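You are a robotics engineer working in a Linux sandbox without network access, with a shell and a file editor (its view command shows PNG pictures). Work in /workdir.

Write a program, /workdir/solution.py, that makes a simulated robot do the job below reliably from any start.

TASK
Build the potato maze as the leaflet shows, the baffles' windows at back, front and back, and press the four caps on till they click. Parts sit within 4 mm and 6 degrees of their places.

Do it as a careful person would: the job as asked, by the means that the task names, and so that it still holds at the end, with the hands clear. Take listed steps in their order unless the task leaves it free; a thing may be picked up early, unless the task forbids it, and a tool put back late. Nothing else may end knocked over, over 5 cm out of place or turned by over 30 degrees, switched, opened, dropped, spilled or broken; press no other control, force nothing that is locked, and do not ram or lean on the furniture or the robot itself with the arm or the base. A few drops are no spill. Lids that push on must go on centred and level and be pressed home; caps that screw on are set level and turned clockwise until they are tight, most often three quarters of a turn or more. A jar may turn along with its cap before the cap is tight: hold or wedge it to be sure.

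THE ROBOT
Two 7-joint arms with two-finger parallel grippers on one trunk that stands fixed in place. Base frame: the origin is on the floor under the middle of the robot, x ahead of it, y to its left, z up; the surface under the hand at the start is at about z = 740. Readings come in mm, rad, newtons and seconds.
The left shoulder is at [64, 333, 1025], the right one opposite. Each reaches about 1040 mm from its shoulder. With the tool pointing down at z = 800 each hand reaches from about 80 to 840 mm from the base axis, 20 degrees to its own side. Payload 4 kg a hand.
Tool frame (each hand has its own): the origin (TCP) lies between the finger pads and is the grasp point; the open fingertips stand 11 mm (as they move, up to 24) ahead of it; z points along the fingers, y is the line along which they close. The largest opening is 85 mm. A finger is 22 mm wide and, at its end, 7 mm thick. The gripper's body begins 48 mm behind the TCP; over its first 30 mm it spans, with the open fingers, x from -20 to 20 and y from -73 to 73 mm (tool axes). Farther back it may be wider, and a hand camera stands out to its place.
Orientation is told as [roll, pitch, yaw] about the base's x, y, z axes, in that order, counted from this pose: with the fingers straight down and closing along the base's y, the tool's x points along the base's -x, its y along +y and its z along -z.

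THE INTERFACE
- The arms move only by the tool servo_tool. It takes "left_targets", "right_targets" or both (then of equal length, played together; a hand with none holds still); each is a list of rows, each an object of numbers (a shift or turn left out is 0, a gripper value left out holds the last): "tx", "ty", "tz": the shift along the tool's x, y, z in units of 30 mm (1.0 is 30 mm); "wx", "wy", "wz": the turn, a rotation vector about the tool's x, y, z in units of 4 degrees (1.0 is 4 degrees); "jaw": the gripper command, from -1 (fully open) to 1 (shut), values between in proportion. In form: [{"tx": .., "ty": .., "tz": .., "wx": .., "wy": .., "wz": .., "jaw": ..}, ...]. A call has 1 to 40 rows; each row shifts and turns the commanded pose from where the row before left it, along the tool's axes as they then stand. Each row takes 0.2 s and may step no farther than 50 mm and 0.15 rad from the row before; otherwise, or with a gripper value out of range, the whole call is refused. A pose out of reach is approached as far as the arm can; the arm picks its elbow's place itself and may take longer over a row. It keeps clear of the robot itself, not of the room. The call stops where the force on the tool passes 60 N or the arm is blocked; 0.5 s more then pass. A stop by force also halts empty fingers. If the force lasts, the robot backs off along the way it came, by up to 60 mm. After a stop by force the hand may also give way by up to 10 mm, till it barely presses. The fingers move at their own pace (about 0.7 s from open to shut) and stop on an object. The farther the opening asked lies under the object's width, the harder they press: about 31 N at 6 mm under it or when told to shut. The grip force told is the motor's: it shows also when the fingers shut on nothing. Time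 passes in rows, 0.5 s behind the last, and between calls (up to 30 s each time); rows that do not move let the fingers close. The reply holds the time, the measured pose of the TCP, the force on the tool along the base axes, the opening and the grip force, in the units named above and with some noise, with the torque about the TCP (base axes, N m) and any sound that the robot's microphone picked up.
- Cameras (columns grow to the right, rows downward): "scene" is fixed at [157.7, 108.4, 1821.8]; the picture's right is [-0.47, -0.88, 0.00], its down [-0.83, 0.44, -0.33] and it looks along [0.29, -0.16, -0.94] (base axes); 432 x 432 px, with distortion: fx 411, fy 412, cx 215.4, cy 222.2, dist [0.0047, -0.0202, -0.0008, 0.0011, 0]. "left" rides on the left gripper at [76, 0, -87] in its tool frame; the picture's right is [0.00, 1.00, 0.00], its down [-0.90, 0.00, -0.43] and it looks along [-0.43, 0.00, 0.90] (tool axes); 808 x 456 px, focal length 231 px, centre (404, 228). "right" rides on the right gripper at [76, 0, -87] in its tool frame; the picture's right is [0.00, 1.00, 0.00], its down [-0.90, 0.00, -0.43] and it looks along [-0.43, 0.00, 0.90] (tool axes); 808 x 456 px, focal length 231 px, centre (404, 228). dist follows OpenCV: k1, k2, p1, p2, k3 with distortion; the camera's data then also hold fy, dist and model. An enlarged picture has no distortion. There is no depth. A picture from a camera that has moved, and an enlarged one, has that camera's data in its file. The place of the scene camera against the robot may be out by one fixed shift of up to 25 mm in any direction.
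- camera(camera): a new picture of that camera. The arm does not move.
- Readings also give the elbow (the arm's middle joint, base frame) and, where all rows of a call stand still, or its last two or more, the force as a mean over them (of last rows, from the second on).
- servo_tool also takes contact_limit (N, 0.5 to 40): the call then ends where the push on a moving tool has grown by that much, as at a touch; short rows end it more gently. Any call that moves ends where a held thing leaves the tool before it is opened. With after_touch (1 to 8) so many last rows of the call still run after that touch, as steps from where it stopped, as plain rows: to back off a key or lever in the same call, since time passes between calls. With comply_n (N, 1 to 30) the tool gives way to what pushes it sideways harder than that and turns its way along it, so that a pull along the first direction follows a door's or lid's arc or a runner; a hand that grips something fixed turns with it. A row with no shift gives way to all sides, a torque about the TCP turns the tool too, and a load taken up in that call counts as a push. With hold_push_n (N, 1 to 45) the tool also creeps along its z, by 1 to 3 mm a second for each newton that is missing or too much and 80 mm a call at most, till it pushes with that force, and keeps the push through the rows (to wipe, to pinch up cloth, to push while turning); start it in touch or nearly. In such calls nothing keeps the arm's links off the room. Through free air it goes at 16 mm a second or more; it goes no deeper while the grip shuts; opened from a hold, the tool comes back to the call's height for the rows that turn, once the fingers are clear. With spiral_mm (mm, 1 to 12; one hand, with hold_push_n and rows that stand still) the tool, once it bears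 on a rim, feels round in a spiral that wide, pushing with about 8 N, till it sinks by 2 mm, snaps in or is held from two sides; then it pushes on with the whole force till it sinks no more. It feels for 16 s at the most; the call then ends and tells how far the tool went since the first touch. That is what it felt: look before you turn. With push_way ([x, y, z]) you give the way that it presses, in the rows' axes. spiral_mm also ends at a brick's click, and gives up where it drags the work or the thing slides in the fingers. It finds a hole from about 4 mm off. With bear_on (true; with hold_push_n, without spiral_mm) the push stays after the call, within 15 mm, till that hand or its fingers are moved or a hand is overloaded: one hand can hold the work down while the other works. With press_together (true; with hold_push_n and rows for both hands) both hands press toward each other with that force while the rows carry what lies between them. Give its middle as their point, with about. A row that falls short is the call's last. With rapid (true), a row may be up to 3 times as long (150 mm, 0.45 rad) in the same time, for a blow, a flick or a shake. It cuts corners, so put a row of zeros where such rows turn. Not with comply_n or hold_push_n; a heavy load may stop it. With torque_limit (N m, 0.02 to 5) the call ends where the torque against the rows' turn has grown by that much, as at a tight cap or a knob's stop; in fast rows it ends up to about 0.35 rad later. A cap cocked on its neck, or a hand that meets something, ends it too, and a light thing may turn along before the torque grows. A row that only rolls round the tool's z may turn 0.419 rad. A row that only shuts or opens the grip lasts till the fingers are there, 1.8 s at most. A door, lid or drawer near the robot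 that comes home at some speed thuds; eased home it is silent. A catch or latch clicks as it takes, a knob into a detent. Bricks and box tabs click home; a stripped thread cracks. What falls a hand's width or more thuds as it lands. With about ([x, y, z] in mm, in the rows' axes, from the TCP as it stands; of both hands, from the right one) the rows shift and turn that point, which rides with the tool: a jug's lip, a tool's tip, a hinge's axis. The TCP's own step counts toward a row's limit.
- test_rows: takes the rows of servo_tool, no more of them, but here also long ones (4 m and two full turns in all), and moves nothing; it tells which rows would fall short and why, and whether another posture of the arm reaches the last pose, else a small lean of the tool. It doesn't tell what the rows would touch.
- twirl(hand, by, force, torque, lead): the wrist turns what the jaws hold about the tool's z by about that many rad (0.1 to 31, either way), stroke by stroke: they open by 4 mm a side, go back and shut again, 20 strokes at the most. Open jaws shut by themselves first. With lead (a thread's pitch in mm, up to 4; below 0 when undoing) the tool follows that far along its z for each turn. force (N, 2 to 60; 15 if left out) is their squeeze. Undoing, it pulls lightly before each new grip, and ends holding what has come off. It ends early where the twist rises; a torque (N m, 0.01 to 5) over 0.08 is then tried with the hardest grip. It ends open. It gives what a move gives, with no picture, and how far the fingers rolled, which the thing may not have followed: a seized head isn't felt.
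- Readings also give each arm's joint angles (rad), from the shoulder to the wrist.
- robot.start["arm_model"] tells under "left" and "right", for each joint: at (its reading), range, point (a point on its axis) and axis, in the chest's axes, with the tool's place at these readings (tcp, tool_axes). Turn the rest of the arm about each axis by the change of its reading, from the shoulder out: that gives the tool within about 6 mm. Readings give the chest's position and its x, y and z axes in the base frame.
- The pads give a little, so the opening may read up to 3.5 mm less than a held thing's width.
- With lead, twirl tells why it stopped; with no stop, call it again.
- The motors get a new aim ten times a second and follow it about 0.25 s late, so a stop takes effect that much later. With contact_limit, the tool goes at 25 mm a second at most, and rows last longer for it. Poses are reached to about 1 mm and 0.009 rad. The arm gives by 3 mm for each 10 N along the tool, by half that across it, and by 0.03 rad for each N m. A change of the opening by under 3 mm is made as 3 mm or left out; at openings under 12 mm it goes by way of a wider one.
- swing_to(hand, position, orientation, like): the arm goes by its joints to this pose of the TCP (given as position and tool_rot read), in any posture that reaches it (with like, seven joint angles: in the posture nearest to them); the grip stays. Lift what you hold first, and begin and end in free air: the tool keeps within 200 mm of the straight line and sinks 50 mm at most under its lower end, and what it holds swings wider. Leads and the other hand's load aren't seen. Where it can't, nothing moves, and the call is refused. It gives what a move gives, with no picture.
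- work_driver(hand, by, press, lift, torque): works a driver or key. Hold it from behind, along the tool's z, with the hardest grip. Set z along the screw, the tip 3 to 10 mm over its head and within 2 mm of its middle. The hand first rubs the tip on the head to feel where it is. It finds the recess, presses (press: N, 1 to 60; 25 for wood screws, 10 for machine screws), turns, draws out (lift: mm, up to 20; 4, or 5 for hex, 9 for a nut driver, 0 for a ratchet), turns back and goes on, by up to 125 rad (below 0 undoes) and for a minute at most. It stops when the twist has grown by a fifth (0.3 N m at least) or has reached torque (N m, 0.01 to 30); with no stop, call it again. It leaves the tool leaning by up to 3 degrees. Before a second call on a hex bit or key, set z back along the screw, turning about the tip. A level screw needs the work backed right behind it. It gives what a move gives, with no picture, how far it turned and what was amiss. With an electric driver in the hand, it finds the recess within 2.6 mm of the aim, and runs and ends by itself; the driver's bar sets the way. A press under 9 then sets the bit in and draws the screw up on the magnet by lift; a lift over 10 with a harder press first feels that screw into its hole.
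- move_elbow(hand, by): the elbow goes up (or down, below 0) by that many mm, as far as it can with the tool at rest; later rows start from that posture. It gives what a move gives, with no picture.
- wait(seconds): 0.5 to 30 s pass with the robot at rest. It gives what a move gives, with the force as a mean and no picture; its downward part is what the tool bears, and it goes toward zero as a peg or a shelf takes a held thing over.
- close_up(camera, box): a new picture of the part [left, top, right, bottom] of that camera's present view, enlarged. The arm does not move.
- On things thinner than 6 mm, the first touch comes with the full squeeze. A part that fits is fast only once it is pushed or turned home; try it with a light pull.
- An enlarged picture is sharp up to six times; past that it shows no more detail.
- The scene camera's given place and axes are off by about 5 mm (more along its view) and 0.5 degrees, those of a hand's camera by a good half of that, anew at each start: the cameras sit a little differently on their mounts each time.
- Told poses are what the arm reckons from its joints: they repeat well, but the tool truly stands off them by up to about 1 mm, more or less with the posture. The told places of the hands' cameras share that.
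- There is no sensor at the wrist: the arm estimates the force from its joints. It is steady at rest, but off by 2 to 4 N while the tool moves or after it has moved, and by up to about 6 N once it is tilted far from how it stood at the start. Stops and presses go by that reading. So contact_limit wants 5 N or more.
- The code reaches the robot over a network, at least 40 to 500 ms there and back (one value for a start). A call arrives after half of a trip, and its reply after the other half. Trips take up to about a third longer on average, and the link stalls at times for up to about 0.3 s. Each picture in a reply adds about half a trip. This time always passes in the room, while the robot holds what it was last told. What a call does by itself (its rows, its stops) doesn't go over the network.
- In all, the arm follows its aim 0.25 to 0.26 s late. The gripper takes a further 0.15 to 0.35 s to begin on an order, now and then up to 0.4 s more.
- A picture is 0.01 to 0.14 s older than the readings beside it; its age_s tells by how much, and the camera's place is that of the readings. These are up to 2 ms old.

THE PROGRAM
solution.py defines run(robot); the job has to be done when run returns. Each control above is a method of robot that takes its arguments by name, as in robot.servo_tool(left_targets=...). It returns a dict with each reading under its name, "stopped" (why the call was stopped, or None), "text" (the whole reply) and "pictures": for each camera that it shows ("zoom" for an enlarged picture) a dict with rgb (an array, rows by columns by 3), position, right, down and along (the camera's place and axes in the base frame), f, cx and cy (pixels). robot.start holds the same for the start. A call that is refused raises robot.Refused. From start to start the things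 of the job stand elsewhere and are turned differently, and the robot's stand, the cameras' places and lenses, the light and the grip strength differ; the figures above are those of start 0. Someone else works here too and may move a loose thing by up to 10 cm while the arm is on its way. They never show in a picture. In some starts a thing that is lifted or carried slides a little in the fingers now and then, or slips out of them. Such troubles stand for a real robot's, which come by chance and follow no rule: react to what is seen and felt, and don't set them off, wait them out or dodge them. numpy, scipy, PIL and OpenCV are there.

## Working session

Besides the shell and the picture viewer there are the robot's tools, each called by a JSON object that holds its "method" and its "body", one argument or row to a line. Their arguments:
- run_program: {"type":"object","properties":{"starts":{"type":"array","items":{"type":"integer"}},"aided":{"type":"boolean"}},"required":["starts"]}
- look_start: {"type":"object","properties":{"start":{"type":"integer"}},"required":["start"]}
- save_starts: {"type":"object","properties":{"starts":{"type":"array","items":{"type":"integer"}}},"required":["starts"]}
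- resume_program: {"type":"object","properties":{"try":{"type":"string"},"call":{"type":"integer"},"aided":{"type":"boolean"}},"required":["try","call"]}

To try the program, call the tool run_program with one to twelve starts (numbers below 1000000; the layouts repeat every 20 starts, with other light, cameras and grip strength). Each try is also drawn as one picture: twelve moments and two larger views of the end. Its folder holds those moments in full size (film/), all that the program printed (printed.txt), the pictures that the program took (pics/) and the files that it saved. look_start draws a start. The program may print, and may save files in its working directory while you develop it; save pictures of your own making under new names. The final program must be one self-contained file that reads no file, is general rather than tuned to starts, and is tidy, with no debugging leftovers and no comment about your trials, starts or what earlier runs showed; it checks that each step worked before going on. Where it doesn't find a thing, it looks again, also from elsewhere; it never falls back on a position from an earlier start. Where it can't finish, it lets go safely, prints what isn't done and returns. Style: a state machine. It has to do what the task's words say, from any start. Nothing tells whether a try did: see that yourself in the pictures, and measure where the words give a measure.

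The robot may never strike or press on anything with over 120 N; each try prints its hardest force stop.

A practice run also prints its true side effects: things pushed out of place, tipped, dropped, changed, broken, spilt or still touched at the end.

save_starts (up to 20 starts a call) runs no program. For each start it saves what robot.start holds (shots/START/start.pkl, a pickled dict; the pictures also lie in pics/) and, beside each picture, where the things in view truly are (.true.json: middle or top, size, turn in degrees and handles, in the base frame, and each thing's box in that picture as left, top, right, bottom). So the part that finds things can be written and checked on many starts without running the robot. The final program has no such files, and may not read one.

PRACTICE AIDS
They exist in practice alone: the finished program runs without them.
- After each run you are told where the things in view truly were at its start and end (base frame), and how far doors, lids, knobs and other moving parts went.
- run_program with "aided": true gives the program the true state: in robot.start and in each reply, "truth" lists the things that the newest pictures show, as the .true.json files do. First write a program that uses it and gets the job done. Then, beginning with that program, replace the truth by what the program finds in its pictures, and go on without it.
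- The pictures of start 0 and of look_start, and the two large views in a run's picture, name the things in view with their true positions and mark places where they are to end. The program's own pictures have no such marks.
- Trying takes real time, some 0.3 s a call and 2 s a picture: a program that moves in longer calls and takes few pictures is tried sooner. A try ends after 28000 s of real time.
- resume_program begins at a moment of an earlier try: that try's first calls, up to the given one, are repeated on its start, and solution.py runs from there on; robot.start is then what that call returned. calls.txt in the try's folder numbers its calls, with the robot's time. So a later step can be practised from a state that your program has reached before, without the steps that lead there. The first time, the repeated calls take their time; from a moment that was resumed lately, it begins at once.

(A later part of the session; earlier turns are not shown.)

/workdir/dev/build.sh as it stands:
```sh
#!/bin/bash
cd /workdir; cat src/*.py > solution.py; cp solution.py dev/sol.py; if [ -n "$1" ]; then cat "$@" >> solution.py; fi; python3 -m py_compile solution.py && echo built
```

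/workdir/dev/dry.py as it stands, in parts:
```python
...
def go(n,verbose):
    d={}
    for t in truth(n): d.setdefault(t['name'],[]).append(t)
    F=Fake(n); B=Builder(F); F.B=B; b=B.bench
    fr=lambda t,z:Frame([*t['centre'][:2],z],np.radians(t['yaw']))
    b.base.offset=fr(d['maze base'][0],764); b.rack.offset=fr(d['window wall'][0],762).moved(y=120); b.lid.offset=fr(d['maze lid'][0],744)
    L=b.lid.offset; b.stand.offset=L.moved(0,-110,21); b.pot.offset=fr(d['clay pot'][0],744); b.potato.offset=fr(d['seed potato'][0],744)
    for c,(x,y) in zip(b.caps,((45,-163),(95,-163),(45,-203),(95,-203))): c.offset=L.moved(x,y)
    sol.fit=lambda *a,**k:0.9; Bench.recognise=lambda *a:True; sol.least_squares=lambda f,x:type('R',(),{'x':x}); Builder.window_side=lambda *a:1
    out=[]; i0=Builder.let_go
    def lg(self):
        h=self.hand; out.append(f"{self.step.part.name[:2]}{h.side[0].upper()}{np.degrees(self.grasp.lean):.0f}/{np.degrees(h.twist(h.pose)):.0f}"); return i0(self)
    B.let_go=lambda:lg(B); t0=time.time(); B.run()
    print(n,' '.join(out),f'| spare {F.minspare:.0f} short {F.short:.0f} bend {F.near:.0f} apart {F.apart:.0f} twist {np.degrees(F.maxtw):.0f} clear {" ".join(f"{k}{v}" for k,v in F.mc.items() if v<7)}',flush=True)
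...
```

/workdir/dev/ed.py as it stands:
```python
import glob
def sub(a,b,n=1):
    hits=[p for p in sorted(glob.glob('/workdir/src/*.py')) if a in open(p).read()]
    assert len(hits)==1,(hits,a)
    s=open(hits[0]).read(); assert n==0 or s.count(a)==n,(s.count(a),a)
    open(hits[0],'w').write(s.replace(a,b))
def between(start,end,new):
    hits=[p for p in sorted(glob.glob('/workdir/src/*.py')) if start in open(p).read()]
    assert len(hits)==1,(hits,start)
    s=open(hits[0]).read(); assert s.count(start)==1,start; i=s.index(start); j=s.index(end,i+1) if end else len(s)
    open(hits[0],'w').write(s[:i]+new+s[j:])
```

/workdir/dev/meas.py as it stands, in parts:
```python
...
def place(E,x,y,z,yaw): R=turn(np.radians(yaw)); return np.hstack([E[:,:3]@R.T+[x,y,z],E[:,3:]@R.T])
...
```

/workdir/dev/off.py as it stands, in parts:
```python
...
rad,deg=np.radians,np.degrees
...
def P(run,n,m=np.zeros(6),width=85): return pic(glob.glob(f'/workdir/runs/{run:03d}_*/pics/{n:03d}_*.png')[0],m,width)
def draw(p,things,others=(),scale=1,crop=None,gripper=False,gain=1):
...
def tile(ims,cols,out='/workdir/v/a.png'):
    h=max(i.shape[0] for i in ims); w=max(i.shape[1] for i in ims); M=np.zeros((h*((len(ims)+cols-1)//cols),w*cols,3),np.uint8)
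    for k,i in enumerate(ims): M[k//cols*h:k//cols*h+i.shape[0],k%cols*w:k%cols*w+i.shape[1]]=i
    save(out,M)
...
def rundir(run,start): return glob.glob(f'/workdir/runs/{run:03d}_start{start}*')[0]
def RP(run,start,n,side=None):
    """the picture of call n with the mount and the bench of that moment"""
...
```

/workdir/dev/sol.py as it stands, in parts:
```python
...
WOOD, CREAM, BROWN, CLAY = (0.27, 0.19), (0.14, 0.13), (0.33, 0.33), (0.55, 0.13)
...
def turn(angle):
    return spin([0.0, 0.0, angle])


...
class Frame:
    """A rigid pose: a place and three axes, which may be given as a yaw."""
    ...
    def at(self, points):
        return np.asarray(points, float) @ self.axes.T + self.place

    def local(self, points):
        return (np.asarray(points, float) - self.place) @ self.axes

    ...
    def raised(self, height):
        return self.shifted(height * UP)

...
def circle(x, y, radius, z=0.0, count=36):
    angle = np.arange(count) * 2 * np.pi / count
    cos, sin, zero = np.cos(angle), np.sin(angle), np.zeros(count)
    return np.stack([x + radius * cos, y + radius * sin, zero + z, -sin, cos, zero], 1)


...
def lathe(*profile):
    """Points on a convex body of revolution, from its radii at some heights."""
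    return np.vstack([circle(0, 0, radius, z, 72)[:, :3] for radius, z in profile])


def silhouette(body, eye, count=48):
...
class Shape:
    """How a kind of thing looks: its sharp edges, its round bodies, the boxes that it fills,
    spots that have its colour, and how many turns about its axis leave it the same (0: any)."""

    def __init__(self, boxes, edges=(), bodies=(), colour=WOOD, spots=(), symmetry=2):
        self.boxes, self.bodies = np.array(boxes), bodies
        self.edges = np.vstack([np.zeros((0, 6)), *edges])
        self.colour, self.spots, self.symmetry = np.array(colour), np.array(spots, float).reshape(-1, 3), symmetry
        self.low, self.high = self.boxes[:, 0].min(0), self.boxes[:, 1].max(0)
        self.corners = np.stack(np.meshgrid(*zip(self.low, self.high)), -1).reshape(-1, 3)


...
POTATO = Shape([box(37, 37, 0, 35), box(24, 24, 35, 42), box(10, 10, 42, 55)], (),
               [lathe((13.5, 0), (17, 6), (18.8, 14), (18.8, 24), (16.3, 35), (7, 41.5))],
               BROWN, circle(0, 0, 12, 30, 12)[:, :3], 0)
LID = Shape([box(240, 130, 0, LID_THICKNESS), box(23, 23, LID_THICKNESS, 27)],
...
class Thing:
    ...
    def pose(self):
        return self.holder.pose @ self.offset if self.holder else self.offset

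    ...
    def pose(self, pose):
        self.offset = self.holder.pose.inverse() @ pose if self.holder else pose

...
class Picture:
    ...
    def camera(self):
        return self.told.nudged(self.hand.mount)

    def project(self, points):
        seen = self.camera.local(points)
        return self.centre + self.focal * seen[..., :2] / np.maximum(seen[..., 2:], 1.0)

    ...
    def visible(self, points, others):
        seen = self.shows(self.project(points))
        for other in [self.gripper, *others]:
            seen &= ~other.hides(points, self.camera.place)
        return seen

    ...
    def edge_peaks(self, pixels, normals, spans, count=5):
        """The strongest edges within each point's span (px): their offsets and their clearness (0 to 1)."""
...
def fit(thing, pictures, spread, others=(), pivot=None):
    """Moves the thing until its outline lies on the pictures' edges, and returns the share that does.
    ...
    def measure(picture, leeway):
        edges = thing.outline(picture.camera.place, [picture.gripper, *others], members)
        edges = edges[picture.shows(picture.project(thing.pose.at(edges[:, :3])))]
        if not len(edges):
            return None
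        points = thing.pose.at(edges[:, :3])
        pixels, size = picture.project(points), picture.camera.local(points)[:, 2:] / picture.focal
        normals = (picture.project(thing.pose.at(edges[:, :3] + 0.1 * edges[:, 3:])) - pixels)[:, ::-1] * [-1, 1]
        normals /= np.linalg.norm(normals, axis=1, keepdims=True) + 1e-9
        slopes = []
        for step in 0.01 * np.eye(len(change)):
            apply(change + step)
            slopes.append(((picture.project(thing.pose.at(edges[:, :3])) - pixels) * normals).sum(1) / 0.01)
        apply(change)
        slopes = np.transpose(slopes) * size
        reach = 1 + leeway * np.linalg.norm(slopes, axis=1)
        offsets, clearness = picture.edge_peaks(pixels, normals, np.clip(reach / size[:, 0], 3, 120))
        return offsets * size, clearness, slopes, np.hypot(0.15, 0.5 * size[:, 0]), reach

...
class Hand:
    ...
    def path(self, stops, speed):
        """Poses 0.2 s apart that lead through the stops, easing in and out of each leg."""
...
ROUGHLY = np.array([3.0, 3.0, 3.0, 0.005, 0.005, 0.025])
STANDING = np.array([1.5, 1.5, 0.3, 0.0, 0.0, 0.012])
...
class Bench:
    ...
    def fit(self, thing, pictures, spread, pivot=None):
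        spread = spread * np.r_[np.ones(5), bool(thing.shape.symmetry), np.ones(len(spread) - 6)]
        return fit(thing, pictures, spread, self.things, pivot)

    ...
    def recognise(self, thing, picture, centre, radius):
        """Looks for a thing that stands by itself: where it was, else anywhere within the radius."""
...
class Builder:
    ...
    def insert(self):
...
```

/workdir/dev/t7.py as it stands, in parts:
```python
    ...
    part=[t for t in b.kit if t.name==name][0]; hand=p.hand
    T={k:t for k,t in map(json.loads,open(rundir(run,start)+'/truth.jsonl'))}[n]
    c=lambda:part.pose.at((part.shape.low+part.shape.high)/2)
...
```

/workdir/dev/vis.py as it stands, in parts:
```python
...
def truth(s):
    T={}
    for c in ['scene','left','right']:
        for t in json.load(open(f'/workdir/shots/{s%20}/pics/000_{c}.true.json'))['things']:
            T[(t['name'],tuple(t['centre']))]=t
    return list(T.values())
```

```bash
cd /workdir && grep -v "^  #" runs/019_start66/log.txt | awk '/search lid \[[1-9]/{f=1} f{print} /SETBACK/{if(++n==2)exit}' | grep -v "s5.0 -> 0.[2-4]" | sed -E 's/\), \(.*//' | cut -c1-200 | head -50
```

```text
    search lid [14] r40 [(0.64, 571.0, -313.0, 99
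    fit lid [14] s5.0 -> 0.76 d[ 1.13  0.52 -1.81][ 0.04 -0.13  1.1 ] TRUTH d[ 3.8 -7.1 -1.3] dyaw 0.1 tilt 0 
    fit lid [14] s5.0 -> 0.59 d[ 1.67  0.24 -1.14][ 0.   -0.01  1.16] TRUTH d[  6.  -18.5  -0.6] dyaw 0.2 tilt 0 
    fit lid [14] s5.0 -> 0.71 d[-4.2   0.27 -0.19][-0.04  0.1   1.19] TRUTH d[ 2.9 -0.3  0.3] dyaw 0.2 tilt 0 
    fit lid [14] s5.0 -> 0.59 d[-7.6   0.53 -1.18][ 0.   -0.02  1.14] TRUTH d[ 1.2  8.3 -0.7] dyaw 0.1 tilt 0 
    fit lid [14] s5.0 -> 0.51 d[-1.72  0.8  -1.19][-0.   -0.04  1.13] TRUTH d[-2.  26.1 -0.7] dyaw 0.1 tilt 0 
    fit lid [14] s3.0 -> 0.75 d[ 0.01  0.   -1.8 ][ 0.04 -0.13  0.01] TRUTH d[ 3.8 -7.1 -1.3] dyaw 0.1 tilt 0 
    search lid [16] r40 [(0.68, 562.0, -310.0, 99
    fit lid [16] s5.0 -> 0.80 d[ 1.35 -0.77 -0.84][ 0.02 -0.01  1.14] TRUTH d[-3.6 -3.6 -0.3] dyaw 0.1 tilt 0 
    fit lid [16] s5.0 -> 0.79 d[-10.48   1.09  -0.84][0.02 0.01 1.14] TRUTH d[-3.6 -3.6 -0.3] dyaw 0.1 tilt 0 
    fit lid [16] s5.0 -> 0.60 d[ 4.95  1.09 -0.94][ 0.   -0.01  1.15] TRUTH d[ -2.  -12.3  -0.4] dyaw 0.1 tilt 0 
    fit lid [16] s5.0 -> 0.58 d[-7.03  1.3  -1.01][ 0.01 -0.    1.11] TRUTH d[-6.4 11.8 -0.5] dyaw 0.1 tilt 0 
    fit lid [16] s3.0 -> 0.79 d[ 0.    0.   -0.86][ 0.02 -0.01  0.01] TRUTH d[-3.6 -3.6 -0.4] dyaw 0.1 tilt 0 
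    search lid [18] r40 [(0.61, 564.0, -305.0, 99
    fit lid [18] s5.0 -> 0.73 d[ 0.69  0.42 -1.31][0.   0.04 1.18] TRUTH d[-2.2  1.  -0.8] dyaw 0.2 tilt 0 
    fit lid [18] s5.0 -> 0.57 d[ 0.4   1.35 -2.44][-0.04 -0.04  1.05] TRUTH d[-5.  16.6 -1.9] dyaw 0.1 tilt 0 
    fit lid [18] s5.0 -> 0.60 d[ 4.31  0.43 -2.29][-0.03 -0.02  1.08] TRUTH d[-0.7 -7.4 -1.8] dyaw 0.1 tilt 0 
    fit lid [18] s5.0 -> 0.61 d[-9.44  1.3  -2.45][-0.02 -0.04  1.02] TRUTH d[-5.4 18.9 -2. ] dyaw 0.0 tilt 0 
    fit lid [18] s3.0 -> 0.73 d[ 0.  -0.  -1.3][0.   0.05 0.02] TRUTH d[-2.2  1.  -0.8] dyaw 0.2 tilt 0 
    search lid [20] r40 [(0.65, 568.0, -296.0, 99
    fit lid [20] s5.0 -> 0.82 d[-0.11  1.11 -0.1 ][ 0.14 -0.07  1.08] TRUTH d[0.8 8.7 0.4] dyaw 0.1 tilt 0 
    fit lid [20] s5.0 -> 0.80 d[ 5.47  1.02 -0.43][ 0.11 -0.03  1.08] TRUTH d[2.  2.3 0.1] dyaw 0.1 tilt 0 
    fit lid [20] s5.0 -> 0.65 d[-3.23  1.   -1.09][-0.01  0.01  1.08] TRUTH d[-0.6 17.7 -0.6] dyaw 0.1 tilt 0 
    fit lid [20] s5.0 -> 0.61 d[ 4.26  0.73 -1.14][0.02 0.01 1.08] TRUTH d[  4.5 -10.9  -0.6] dyaw 0.1 tilt 0 
    fit lid [20] s5.0 -> 0.66 d[ 1.01  0.51 -1.21][0.01 0.03 1.08] TRUTH d[  7.2 -26.1  -0.7] dyaw 0.1 tilt 0 
    fit lid [20] s5.0 -> 0.52 d[-1.93  0.22 -1.14][0.   0.03 1.07] TRUTH d[-4.1 37.1 -0.6] dyaw 0.1 tilt 0 
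    fit lid [20] s3.0 -> 0.82 d[-0.01  0.01 -0.08][ 0.13 -0.07  0.01] TRUTH d[0.8 8.7 0.4] dyaw 0.1 tilt 0 
    fit lid [14, 16, 18, 20] s1.5 -> 0.60 d[1.09 0.27 0.  ][ 0.    0.   -0.24] TRUTH d[1.4 1.1 0.5] dyaw -0.2 tilt 0 [ 0.51 -3.86 -3.05  6.59  0.13  6.44]
    fit lid [14, 16, 18, 20] s1.0 -> 0.60 d[0.04 0.01 0.  ][ 0.    0.   -0.02] TRUTH d[1.4 1.1 0.5] dyaw -0.2 tilt 0 [ 0.51 -3.92 -3.01  6.48  0.1   6.51]
!! SETBACK the right camera's views of the lid do not agree
== recover pot #20 t47 real56
== survey pot #20 t47 real56
    search lid [23] r350 [(0.65, 566.0, -305.0, 99
    fit lid [23] s5.0 -> 0.91 d[-0.54  0.3  -0.01][0.   0.   0.97] TRUTH d[-0.4 -0.9  0.5] dyaw -0.0 tilt 0 
    fit lid [23] s5.0 -> 0.73 d[-9.12  0.42  0.  ][0.   0.   0.98] TRUTH d[-2.1  8.6  0.5] dyaw -0.0 tilt 0 
== calibrate pot #23 t55 real64
    search lid [26] r40 [(0.64, 570.0, -312.0, 99
    fit lid [26] s5.0 -> 0.75 d[-0.11  0.38 -1.57][ 0.05 -0.12  1.1 ] TRUTH d[ 3.3 -7.1 -1.1] dyaw 0.1 tilt 0 
    fit lid [26] s5.0 -> 0.61 d[ 3.24  0.24 -1.24][ 0.02 -0.06  1.15] TRUTH d[  4.9 -15.7  -0.7] dyaw 0.2 tilt 0 
    fit lid [26] s5.0 -> 0.73 d[-5.54  0.19 -0.03][-0.07  0.1   1.17] TRUTH d[ 2.3 -0.3  0.5] dyaw 0.2 tilt 0 
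    fit lid [26] s5.0 -> 0.57 d[-8.75  0.41 -1.04][ 0.02 -0.02  1.15] TRUTH d[ 0.6  8.4 -0.5] dyaw 0.1 tilt 0 
    fit lid [26] s5.0 -> 0.53 d[ 5.01  0.11 -1.15][ 0.01 -0.05  1.15] TRUTH d[  6.8 -26.   -0.7] dyaw 0.1 tilt 0 
    fit lid [26] s5.0 -> 0.53 d[-2.78  0.68 -1.06][ 0.01 -0.03  1.12] TRUTH d[-2.6 26.3 -0.6] dyaw 0.1 tilt 0 
    fit lid [26] s3.0 -> 0.75 d[-0.    0.   -1.56][ 0.05 -0.11  0.01] TRUTH d[ 3.3 -7.1 -1.1] dyaw 0.1 tilt 0 
    search lid [28] r40 [(0.68, 563.0, -310.0, 99
    fit lid [28] s5.0 -> 0.80 d[ 1.37  0.63 -0.85][ 0.02 -0.    1.17] TRUTH d[-3.5 -3.8 -0.3] dyaw 0.2 tilt 0 
    fit lid [28] s5.0 -> 0.68 d[-5.39  0.64 -0.82][0.04 0.01 1.16] TRUTH d[-4.5  1.5 -0.3] dyaw 0.2 tilt 0 
    fit lid [28] s5.0 -> 0.60 d[ 4.71  0.57 -0.91][ 0.   -0.01  1.15] TRUTH d[ -2.  -12.5  -0.4] dyaw 0.1 tilt 0 
    fit lid [28] s5.0 -> 0.57 d[-7.35  0.75 -1.03][0.01 0.   1.13] TRUTH d[-6.3 11.6 -0.5] dyaw 0.1 tilt 0 
    fit lid [28] s3.0 -> 0.79 d[ 0.    0.   -0.85][ 0.02 -0.01  0.  ] TRUTH d[-3.5 -3.8 -0.3] dyaw 0.2 tilt 0 
```

```bash
cd /workdir && cat > dev/t8.py <<'EOF'
import sys; sys.path.insert(0,'/workdir/dev')
from off import *
ims=[]
for n in (14,16,18,20):
    p,b=RP(19,66,n); b.recognise(b.lid,p,b.lid.pose.place,40); b.fit(b.lid,[p],ROUGHLY)
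    ims.append(draw(p,[b.lid],b.things))
tile(ims,2)
EOF
python3 dev/t8.py
```

```text
(no output)
```

View /workdir/v/a.png

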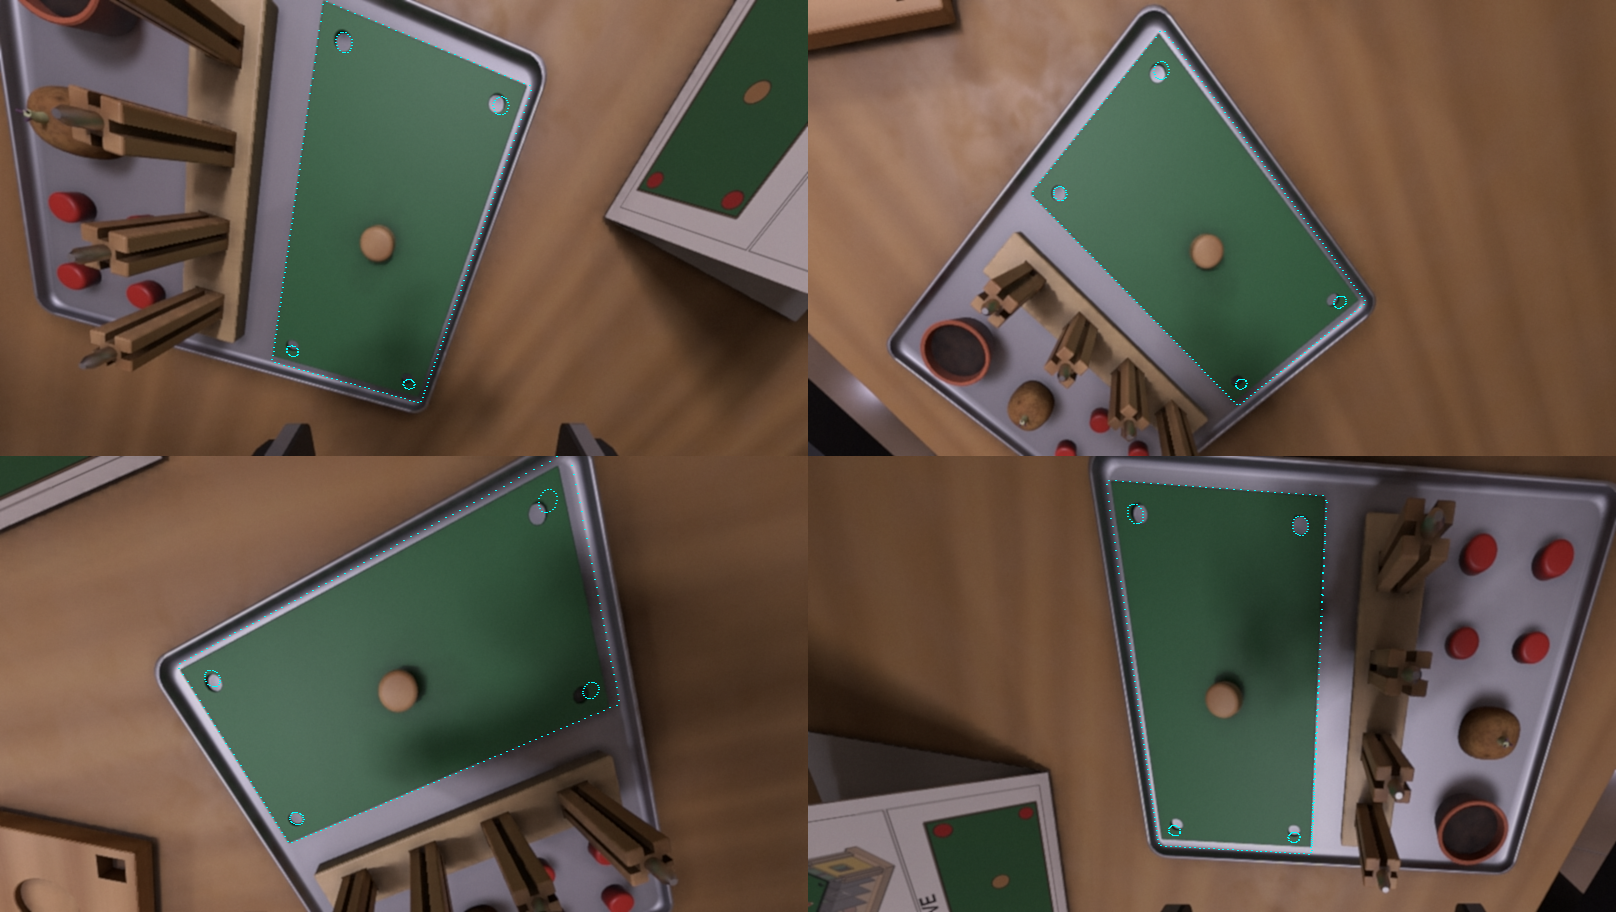

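```bash
cd /workdir && cat > dev/mounts.py <<'EOF'
import glob,json,numpy as np
np.set_printoptions(precision=1,suppress=True,linewidth=200)
M=[]
for R in sorted(glob.glob('runs/01[5-9]_*')+glob.glob('runs/0[2-9]?_*')):
    try: L=[json.loads(l) for l in open(R+'/pics.jsonl')]
    except Exception: continue
    for s in ('left','right'):
        m=[d['mount'] for d in L if d['side']==s]
        if m and any(m[-1]): M.append(np.array(m[-1])*[1,1,1,1e3,1e3,1e3])
M=np.array(M); print(len(M),'sd',M.std(0),'max',abs(M).max(0)); print(np.sort(M[:,2]))
EOF
python3 dev/mounts.py
cat > dev/t8.py <<'EOF'
import sys; sys.path.insert(0,'/workdir/dev')
from off import *
for n in (14,16,18,20):
    p,b=RP(19,66,n); p0=Frame([566,-305,744],rad(100))
    for sz in (3,6,8):
      for z in (0,-10):
        b.lid.offset=p0.raised(z); s=b.fit(b.lid,[p],np.array([5,5,sz,.005,.005,.025])); print(n,sz,z,round(s,2),b.lid.pose.place-p0.place)
EOF
python3 dev/t8.py
```

```text
61 sd [1.7 1.4 3.7 2.1 2.6 2.4] max [3.9 3.  7.9 4.8 6.9 6.5]
[-7.9 -6.7 -6.4 -6.  -5.4 -5.3 -5.3 -4.1 -4.  -3.6 -3.5 -3.3 -2.8 -2.8 -2.5 -2.4 -2.3 -2.3 -1.9 -1.6 -1.4 -1.2 -1.2 -1.  -0.7 -0.6 -0.4 -0.3  0.1  0.4  0.5  0.5  1.1  1.1  1.3  1.3  1.3  1.5  1.5
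  1.6  2.2  2.2  2.3  2.4  2.5  2.5  2.6  2.8  3.4  3.6  3.6  3.7  3.7  4.2  4.8  6.   6.2  6.3  6.4  7.3  7.5]
14 3 0 0.71 [ 2.89 -0.29 -0.2 ]
14 3 -10 0.94 [ 1.18 -5.85 -8.38]
14 6 0 0.76 [ 3.79 -7.02 -1.86]
14 6 -10 0.93 [ 1.18 -5.86 -8.36]
14 8 0 0.94 [ 1.18 -5.86 -8.32]
14 8 -10 0.94 [ 1.18 -5.86 -8.36]
16 3 0 0.79 [-3.64 -3.59 -0.86]
16 3 -10 0.98 [-4.77 -2.51 -8.72]
16 6 0 0.8 [-3.64 -3.59 -0.88]
16 6 -10 0.98 [-4.77 -2.51 -8.7 ]
16 8 0 0.8 [-3.63 -3.59 -0.88]
16 8 -10 0.98 [-4.77 -2.51 -8.69]
18 3 0 0.74 [-2.17  1.01 -1.32]
18 3 -10 0.92 [-4.56  4.   -8.19]
18 6 0 0.73 [-2.16  1.01 -1.33]
18 6 -10 0.92 [-4.56  4.   -8.17]
18 8 0 0.68 [0.73 2.6  9.34]
18 8 -10 0.92 [-4.56  4.   -8.17]
20 3 0 0.8 [ 1.96  2.27 -0.43]
20 3 -10 0.93 [ 1.57  6.49 -8.31]
20 6 0 0.93 [ 1.55  6.51 -8.26]
20 6 -10 0.93 [ 1.57  6.49 -8.3 ]
20 8 0 0.93 [ 1.56  6.51 -8.27]
20 8 -10 0.93 [ 1.56  6.49 -8.29]
```

```bash
cd /workdir && cat > dev/t9.py <<'EOF'
import sys; sys.path.insert(0,'/workdir/dev')
from off import *
ims=[]
for start,ns in ((62,(44,47,54,57)),(69,None),(75,None)):
    R=rundir(19,start); T={k:t for k,t in map(json.loads,open(R+'/truth.jsonl'))}
    if ns is None:
        import re; txt=open(R+'/log.txt').read(); txt=txt[txt.index('== approach potato'):]; ns=sorted({int(x) for x in re.findall(r'fit potato \[(\d+)\]',txt)})[:5]; ns=[ns[0],ns[1],ns[3],ns[4]]
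    for n in ns:
        p,b=RP(19,start,n); t=[t for t in T[n] if t['name']=='seed potato'][0]; print(start,n,t['size'],t['foot_top_z'],t['centre'],t['yaw'])
        b.potato.pose=Frame([*t['centre'][:2],t['centre'][2]-27.5]); im=draw(p,[b.potato],[],crop=45,gain=1.5); ims.append(cv2.resize(im,(400,int(400*im.shape[0]/im.shape[1])))[:400])
tile(ims,4)
EOF
python3 dev/t9.py
```

```text
62 44 [37.0, 37.0, 55.0] [744.0, 799.0] [339.0, -255.0, 772.0] -94.0
62 47 [37.0, 37.0, 55.0] [744.0, 799.0] [339.0, -255.0, 772.0] -94.0
62 54 [37.0, 37.0, 55.0] [902.0, 957.0] [450.0, 0.0, 930.0] -171.0
62 57 [37.0, 37.0, 55.0] [804.0, 860.0] [434.0, 68.0, 832.0] -171.0
69 45 [37.0, 37.0, 55.0] [744.0, 799.0] [329.0, -151.0, 772.0] -82.0
69 48 [37.0, 37.0, 55.0] [744.0, 799.0] [329.0, -151.0, 772.0] -82.0
69 55 [37.0, 37.0, 55.0] [902.0, 958.0] [437.0, 206.0, 930.0] -25.0
69 58 [37.0, 37.0, 55.0] [804.0, 860.0] [437.0, 242.0, 832.0] -25.0
75 47 [37.0, 37.0, 55.0] [744.0, 799.0] [373.0, -274.0, 772.0] -92.0
75 50 [37.0, 37.0, 55.0] [744.0, 799.0] [373.0, -274.0, 772.0] -92.0
75 57 [37.0, 37.0, 55.0] [901.0, 957.0] [447.0, 26.0, 929.0] 179.0
75 60 [37.0, 37.0, 55.0] [804.0, 860.0] [445.0, 95.0, 832.0] 180.0
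```

View /workdir/v/a.png

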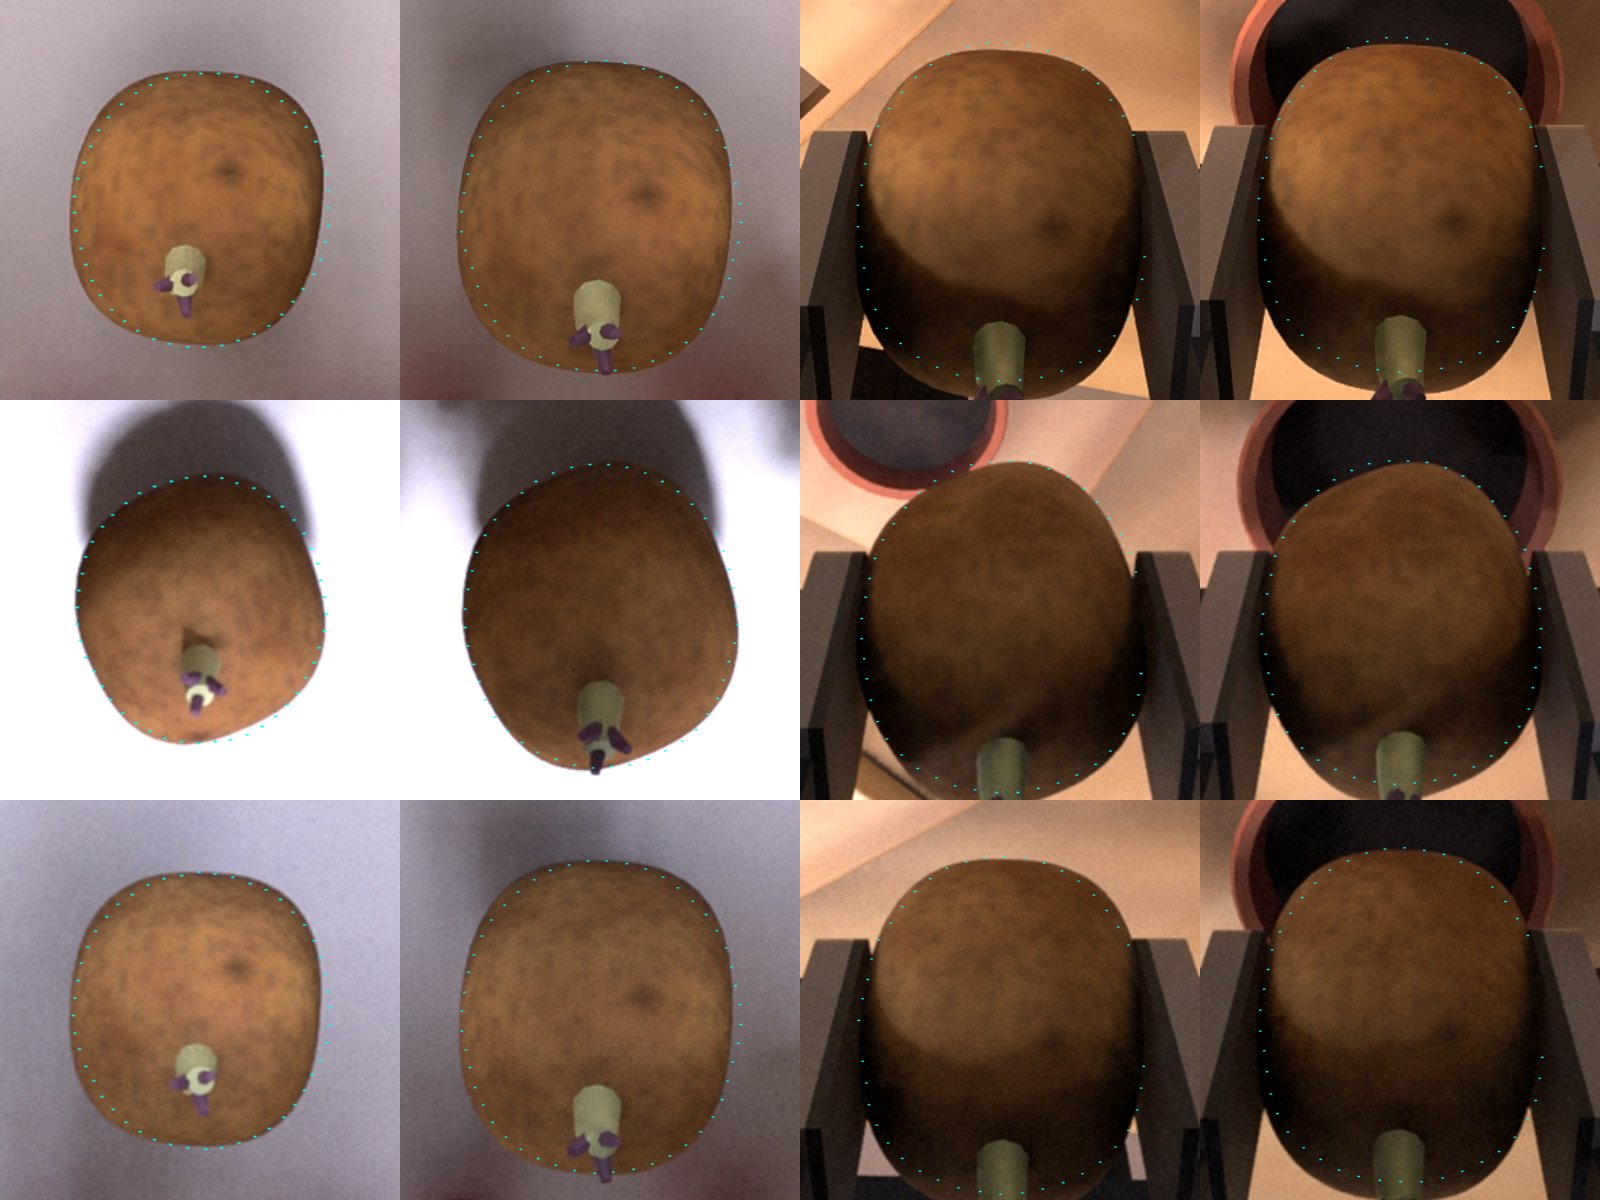

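```bash
cd /workdir && cat > dev/t10.py <<'EOF'
import sys,re; sys.path.insert(0,'/workdir/dev')
from off import *
data=[]
for R in sorted(glob.glob('runs/017_*')+glob.glob('runs/019_*')):
    run,start=int(R[5:8]),int(R.split('start')[1]); txt=open(R+'/log.txt').read()
    if '== approach potato' not in txt: continue
    T={k:t for k,t in map(json.loads,open(R+'/truth.jsonl'))}
    txt=txt[txt.index('== approach potato'):txt.index('== let_go potato')]
    for n in sorted({int(x) for x in re.findall(r'fit potato \[(\d+)\]',txt)})[:5]:
        p,b=RP(run,start,n); t=[t for t in T[n] if t['name']=='seed potato']
        if t and t[0]['tilt']<2: data.append((p,b,np.array([*t[0]['centre'][:2],np.mean(t[0]['foot_top_z'])-27.5]),start,n))
import pickle; 
prof=np.array([(13.5,0),(17,6),(18.8,14),(18.8,24),(17.7,30),(16.3,35),(12,39),(7,41.5)])
for it in range(3):
    body=lathe(*prof); rows=[]
    for p,b,c,*_ in data:
        e=silhouette(body,p.camera.place-c,96); P=e[:,:3]+c; ok=p.visible(P,[t for t in b.things if t is not b.potato]); e,P=e[ok],P[ok]
        if len(e)<10: continue
        px=p.project(P); size=p.camera.local(P)[:,2]/p.focal
        nrm=(p.project(P+0.1*e[:,3:])-px)[:,::-1]*[-1,1]; nrm/=np.linalg.norm(nrm,axis=1,keepdims=True)
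        nrm*=np.sign(((px-p.project(c+[0,0,20]))*nrm).sum(1))[:,None]
        off,cl=p.edge_peaks(px,nrm,np.clip(3/size,3,120)); rows+=[(z,o*s) for z,o,s,q in zip(e[:,2],off[:,0],size,cl[:,0]) if q>.8]
    rows=np.array(rows); k=np.abs(rows[:,:1]-prof[:,1]).argmin(1)
    res=[(np.median(rows[k==i,1]) if (k==i).sum()>20 else 0) for i in range(len(prof))]
    print(prof.T,'\n n',np.bincount(k,minlength=len(prof)),'res',np.round(res,2),'mad',np.median(abs(rows[:,1])))
    t=np.gradient(prof,axis=0); n=t[:,::-1]*[1,-1]; n/=np.linalg.norm(n,axis=1,keepdims=True); prof=prof+n*np.array(res)[:,None]; prof[0,1]=0
EOF
python3 dev/t10.py
```

```text
[[13.5 17.  18.8 18.8 17.7 16.3 12.   7. ]
 [ 0.   6.  14.  24.  30.  35.  39.  41.5]] 
 n [   0 1934 2070 1269  879 3189   10    0] res [0.   0.2  0.36 0.45 0.63 0.92 0.   0.  ] mad 0.7864517547558161
[[13.5  17.19 19.16 19.25 18.31 17.08 12.    7.  ]
 [ 0.    5.93 13.96 24.03 30.14 35.49 39.   41.5 ]] 
 n [   0 1686 2181 1019  706 3576    0    0] res [ 0.   -0.03 -0.    0.04  0.01  0.03  0.    0.  ] mad 0.6883201417804685
[[13.5  17.16 19.16 19.29 18.32 17.11 12.    7.  ]
 [ 0.    5.94 13.96 24.03 30.14 35.51 39.   41.5 ]] 
 n [   0 1652 2184 1049  661 3594    0    0] res [ 0.   -0.02  0.01 -0.01  0.01  0.    0.    0.  ] mad 0.6861790627006945
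```

```bash
cd /workdir && python3 dev/slides.py runs/019_* | grep -v "cap . .*\[ *-[0-9][0-9]" | cut -c1-120; python3 dev/final.py runs/019_* 2>&1 | sed -E 's/tilts [0-9.]+//g'
```

```text
019_start23 pot 32 -> 35 dx dy dz dtilt dyaw [ 0.1 -1.1 -1.   0.  -5. ]
019_start23 baffle 3 129 -> 132 dx dy dz dtilt dyaw [ 0.7  0.1 -4.2  0.  -0.3]
019_start23 post 2 174 -> 177 dx dy dz dtilt dyaw [-0.   0.6 -2.1  0.   0.2]
019_start23 post 4 218 -> 221 dx dy dz dtilt dyaw [ 0.9  0.3 -3.3  0.  -0. ]
019_start23 long wall 319 -> 322 dx dy dz dtilt dyaw [ 1.1 -0.4 -3.6  0.  -0.4]
019_start47 window wall 233 -> 236 dx dy dz dtilt dyaw [ 0.  -0.3 -6.6  0.   0.6]
019_start47 short wall 256 -> 259 dx dy dz dtilt dyaw [ 0.4 -0.9 -6.6  0.   0.4]
019_start47 clear pane 303 -> 306 dx dy dz dtilt dyaw [ 0.4  0.8 -4.1  1.  -0.5]
019_start60 window wall 240 -> 243 dx dy dz dtilt dyaw [  1.6  -0.6 -19.8   0.   -0.6]
019_start60 lid 329 -> 332 dx dy dz dtilt dyaw [-1.1  1.8 -1.7  0.  -3.2]
019_start62 potato 76 -> 79 dx dy dz dtilt dyaw [ 0.  -0.4 -0.1  2.   0.1]
019_start62 baffle 2 186 -> 189 dx dy dz dtilt dyaw [ 0.1  0.6 -6.8  0.   0.7]
019_start71 post 2 167 -> 170 dx dy dz dtilt dyaw [-1.2 -0.6 -2.4  0.  -0.4]
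019_start71 post 3 190 -> 193 dx dy dz dtilt dyaw [ -0.6   0.6 -14.    0.   -1. ]
019_start71 post 4 213 -> 216 dx dy dz dtilt dyaw [ 0.7 -0.7 -2.5  0.  -0.2]
019_start71 long wall 282 -> 285 dx dy dz dtilt dyaw [-0.5 -0.6 -6.   0.  -0.2]
019_start72 post 2 165 -> 168 dx dy dz dtilt dyaw [ 0.7  0.6 -1.8  0.   0. ]
019_start23 b1: dx +0.6 yaw 90  | b2: dx +3.3 yaw -90  | b3: dx +2.8 yaw 90  | n 15 worst other 1.9 ('short wall', 0)
019_start47 b1: dx -2.6 yaw 90  | b2: dx -2.4 yaw -90  | b3: dx -0.2 yaw 90  | n 15 worst other 1.5 ('corner post', 2)
019_start50 b1: dx -0.7 yaw 90  | b2: dx -3.6 yaw -90  | b3: dx -3.8 yaw 90  | n 15 worst other 1.9 ('clear pane', 0)
019_start60 b1: dx -2.9 yaw 90  | b2: dx -0.9 yaw -90  | b3: dx -3.3 yaw 90  | n 15 worst other 1.6 ('clear pane', 0)
019_start62 b1: dx +1.4 yaw 90  | b2: dx +0.0 yaw -90  | b3: dx -2.9 yaw 90  | n 15 worst other 4.7 ('seed potato', 0)
019_start63 b1: dx -2.6 yaw 90  | b2: dx +0.1 yaw -90  | b3: dx -1.4 yaw 90  | n 15 worst other 1.5 ('window wall', 0)
Traceback (most recent call last):
  File "/workdir/dev/final.py", line 21, in <module>
    worst=max(((np.linalg.norm(np.mean([x[1] for x in v[-6:]],0)),k) for k,v in last.items() if k[0]!='black baffle'))
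ValueError: max() iterable argument is empty
```

```bash
cd /workdir && python3 - <<'EOF'
import sys; sys.path.insert(0,'/workdir/dev')
from ed import *
sub('''    spots that have its colour, and how many turns about its axis leave it the same (0: any)."""

    def __init__(self, boxes, edges=(), bodies=(), colour=WOOD, spots=(), symmetry=2):
        self.boxes, self.bodies = np.array(boxes), bodies''','''    spots that have its colour, how many turns about its axis leave it the same (0: any),
    and how far the real thing strays from this."""

    def __init__(self, boxes, edges=(), bodies=(), colour=WOOD, spots=(), symmetry=2, roughness=0.15):
        self.boxes, self.bodies, self.roughness = np.array(boxes), bodies, roughness''')
sub("""[lathe((13.5, 0), (17, 6), (18.8, 14), (18.8, 24), (16.3, 35), (7, 41.5))],
               BROWN, circle(0, 0, 12, 30, 12)[:, :3], 0)""","""[lathe((13.5, 0), (17.2, 6), (19.2, 14), (19.3, 24), (17.1, 35.5), (7, 41.5))],
               BROWN, circle(0, 0, 12, 30, 12)[:, :3], 0, roughness=1.0)""")
sub("reach = 1 + leeway * np.linalg.norm(slopes, axis=1)","reach = 0.7 + 2 * thing.shape.roughness + leeway * np.linalg.norm(slopes, axis=1)")
sub("np.hypot(0.15, 0.5 * size[:, 0]), reach","np.hypot(thing.shape.roughness, 0.5 * size[:, 0]), reach")
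EOF
dev/build.sh dev/log.py; cat > dev/t11.py <<'EOF'
import sys,re; sys.path.insert(0,'/workdir/dev')
from off import *
E={k:[] for k in ('look','hover','held','wide','seat')}
for R in sorted(glob.glob('runs/017_*')+glob.glob('runs/019_*')):
    run,start=int(R[5:8]),int(R.split('start')[1]); txt=open(R+'/log.txt').read()
    if '== approach potato' not in txt: continue
    T={k:t for k,t in map(json.loads,open(R+'/truth.jsonl'))}
    txt=txt[txt.index('== approach potato'):txt.index('== approach baffle')]
    ns=sorted({int(x) for x in re.findall(r'fit potato \[(\d+)\]',txt)})
    for n in ns:
        p,b=RP(run,start,n); t=[t for t in T[n] if t['name']=='seed potato']
        if not t: continue
        c=np.array([*t[0]['centre'][:2],np.mean(t[0]['foot_top_z'])-27.5]); P=b.potato
        P.pose=Frame(c+np.random.normal(size=3)*[1,1,0]); A=turn(p.hand.pose.yaw)
        if P.holder in b.hands:
            s=b.fit(P,[p],np.array([.7,.5,3,.004,.006,.004]),Frame(P.pose.at([0,0,25]),p.hand.pose.yaw)); E['held'].append([s,*((P.pose.place-c)@A)])
            P.pose=Frame(c); s=b.fit(P,[p],np.array([4,.5,8,.004,.07,.004]),Frame(P.pose.at([0,0,25]),p.hand.pose.yaw)); E['wide'].append([s,*((P.pose.place-c)@A)])
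        else:
            s=b.fit(P,[p],STANDING); E['seat' if P.holder else 'hover' if p.hand.pose.place[2]<880 else 'look'].append([s,*((P.pose.place-c)@A)])
for k,v in E.items(): v=np.array(v); print(k,len(v),'mean',v.mean(0),'sd',v.std(0),'min',v.min(0),'max',v.max(0))
EOF
python3 dev/t11.py
```

```text
built
look 23 mean [ 0.98  0.03 -0.17 -0.01] sd [0.04 0.76 0.52 0.01] min [ 0.84 -1.7  -1.   -0.03] max [1.   1.81 0.9  0.01]
hover 23 mean [ 0.97 -0.18 -0.13 -0.02] sd [0.07 0.61 0.48 0.02] min [ 0.67 -1.34 -1.23 -0.05] max [1.   0.77 0.57 0.02]
held 65 mean [ 0.95 -0.21 -0.07  0.61] sd [0.06 0.83 1.08 1.03] min [ 0.75 -2.11 -3.32 -2.61] max [1.   1.47 2.06 2.99]
wide 65 mean [ 0.97 -0.38 -0.02  0.5 ] sd [0.04 0.77 0.12 1.01] min [ 0.83 -1.87 -0.27 -1.31] max [1.   1.9  0.23 2.41]
seat 23 mean [ 0.98 -0.16  0.05  0.01] sd [0.02 0.53 0.64 0.01] min [ 0.92 -1.34 -1.28 -0.01] max [1.   1.26 1.23 0.02]
```

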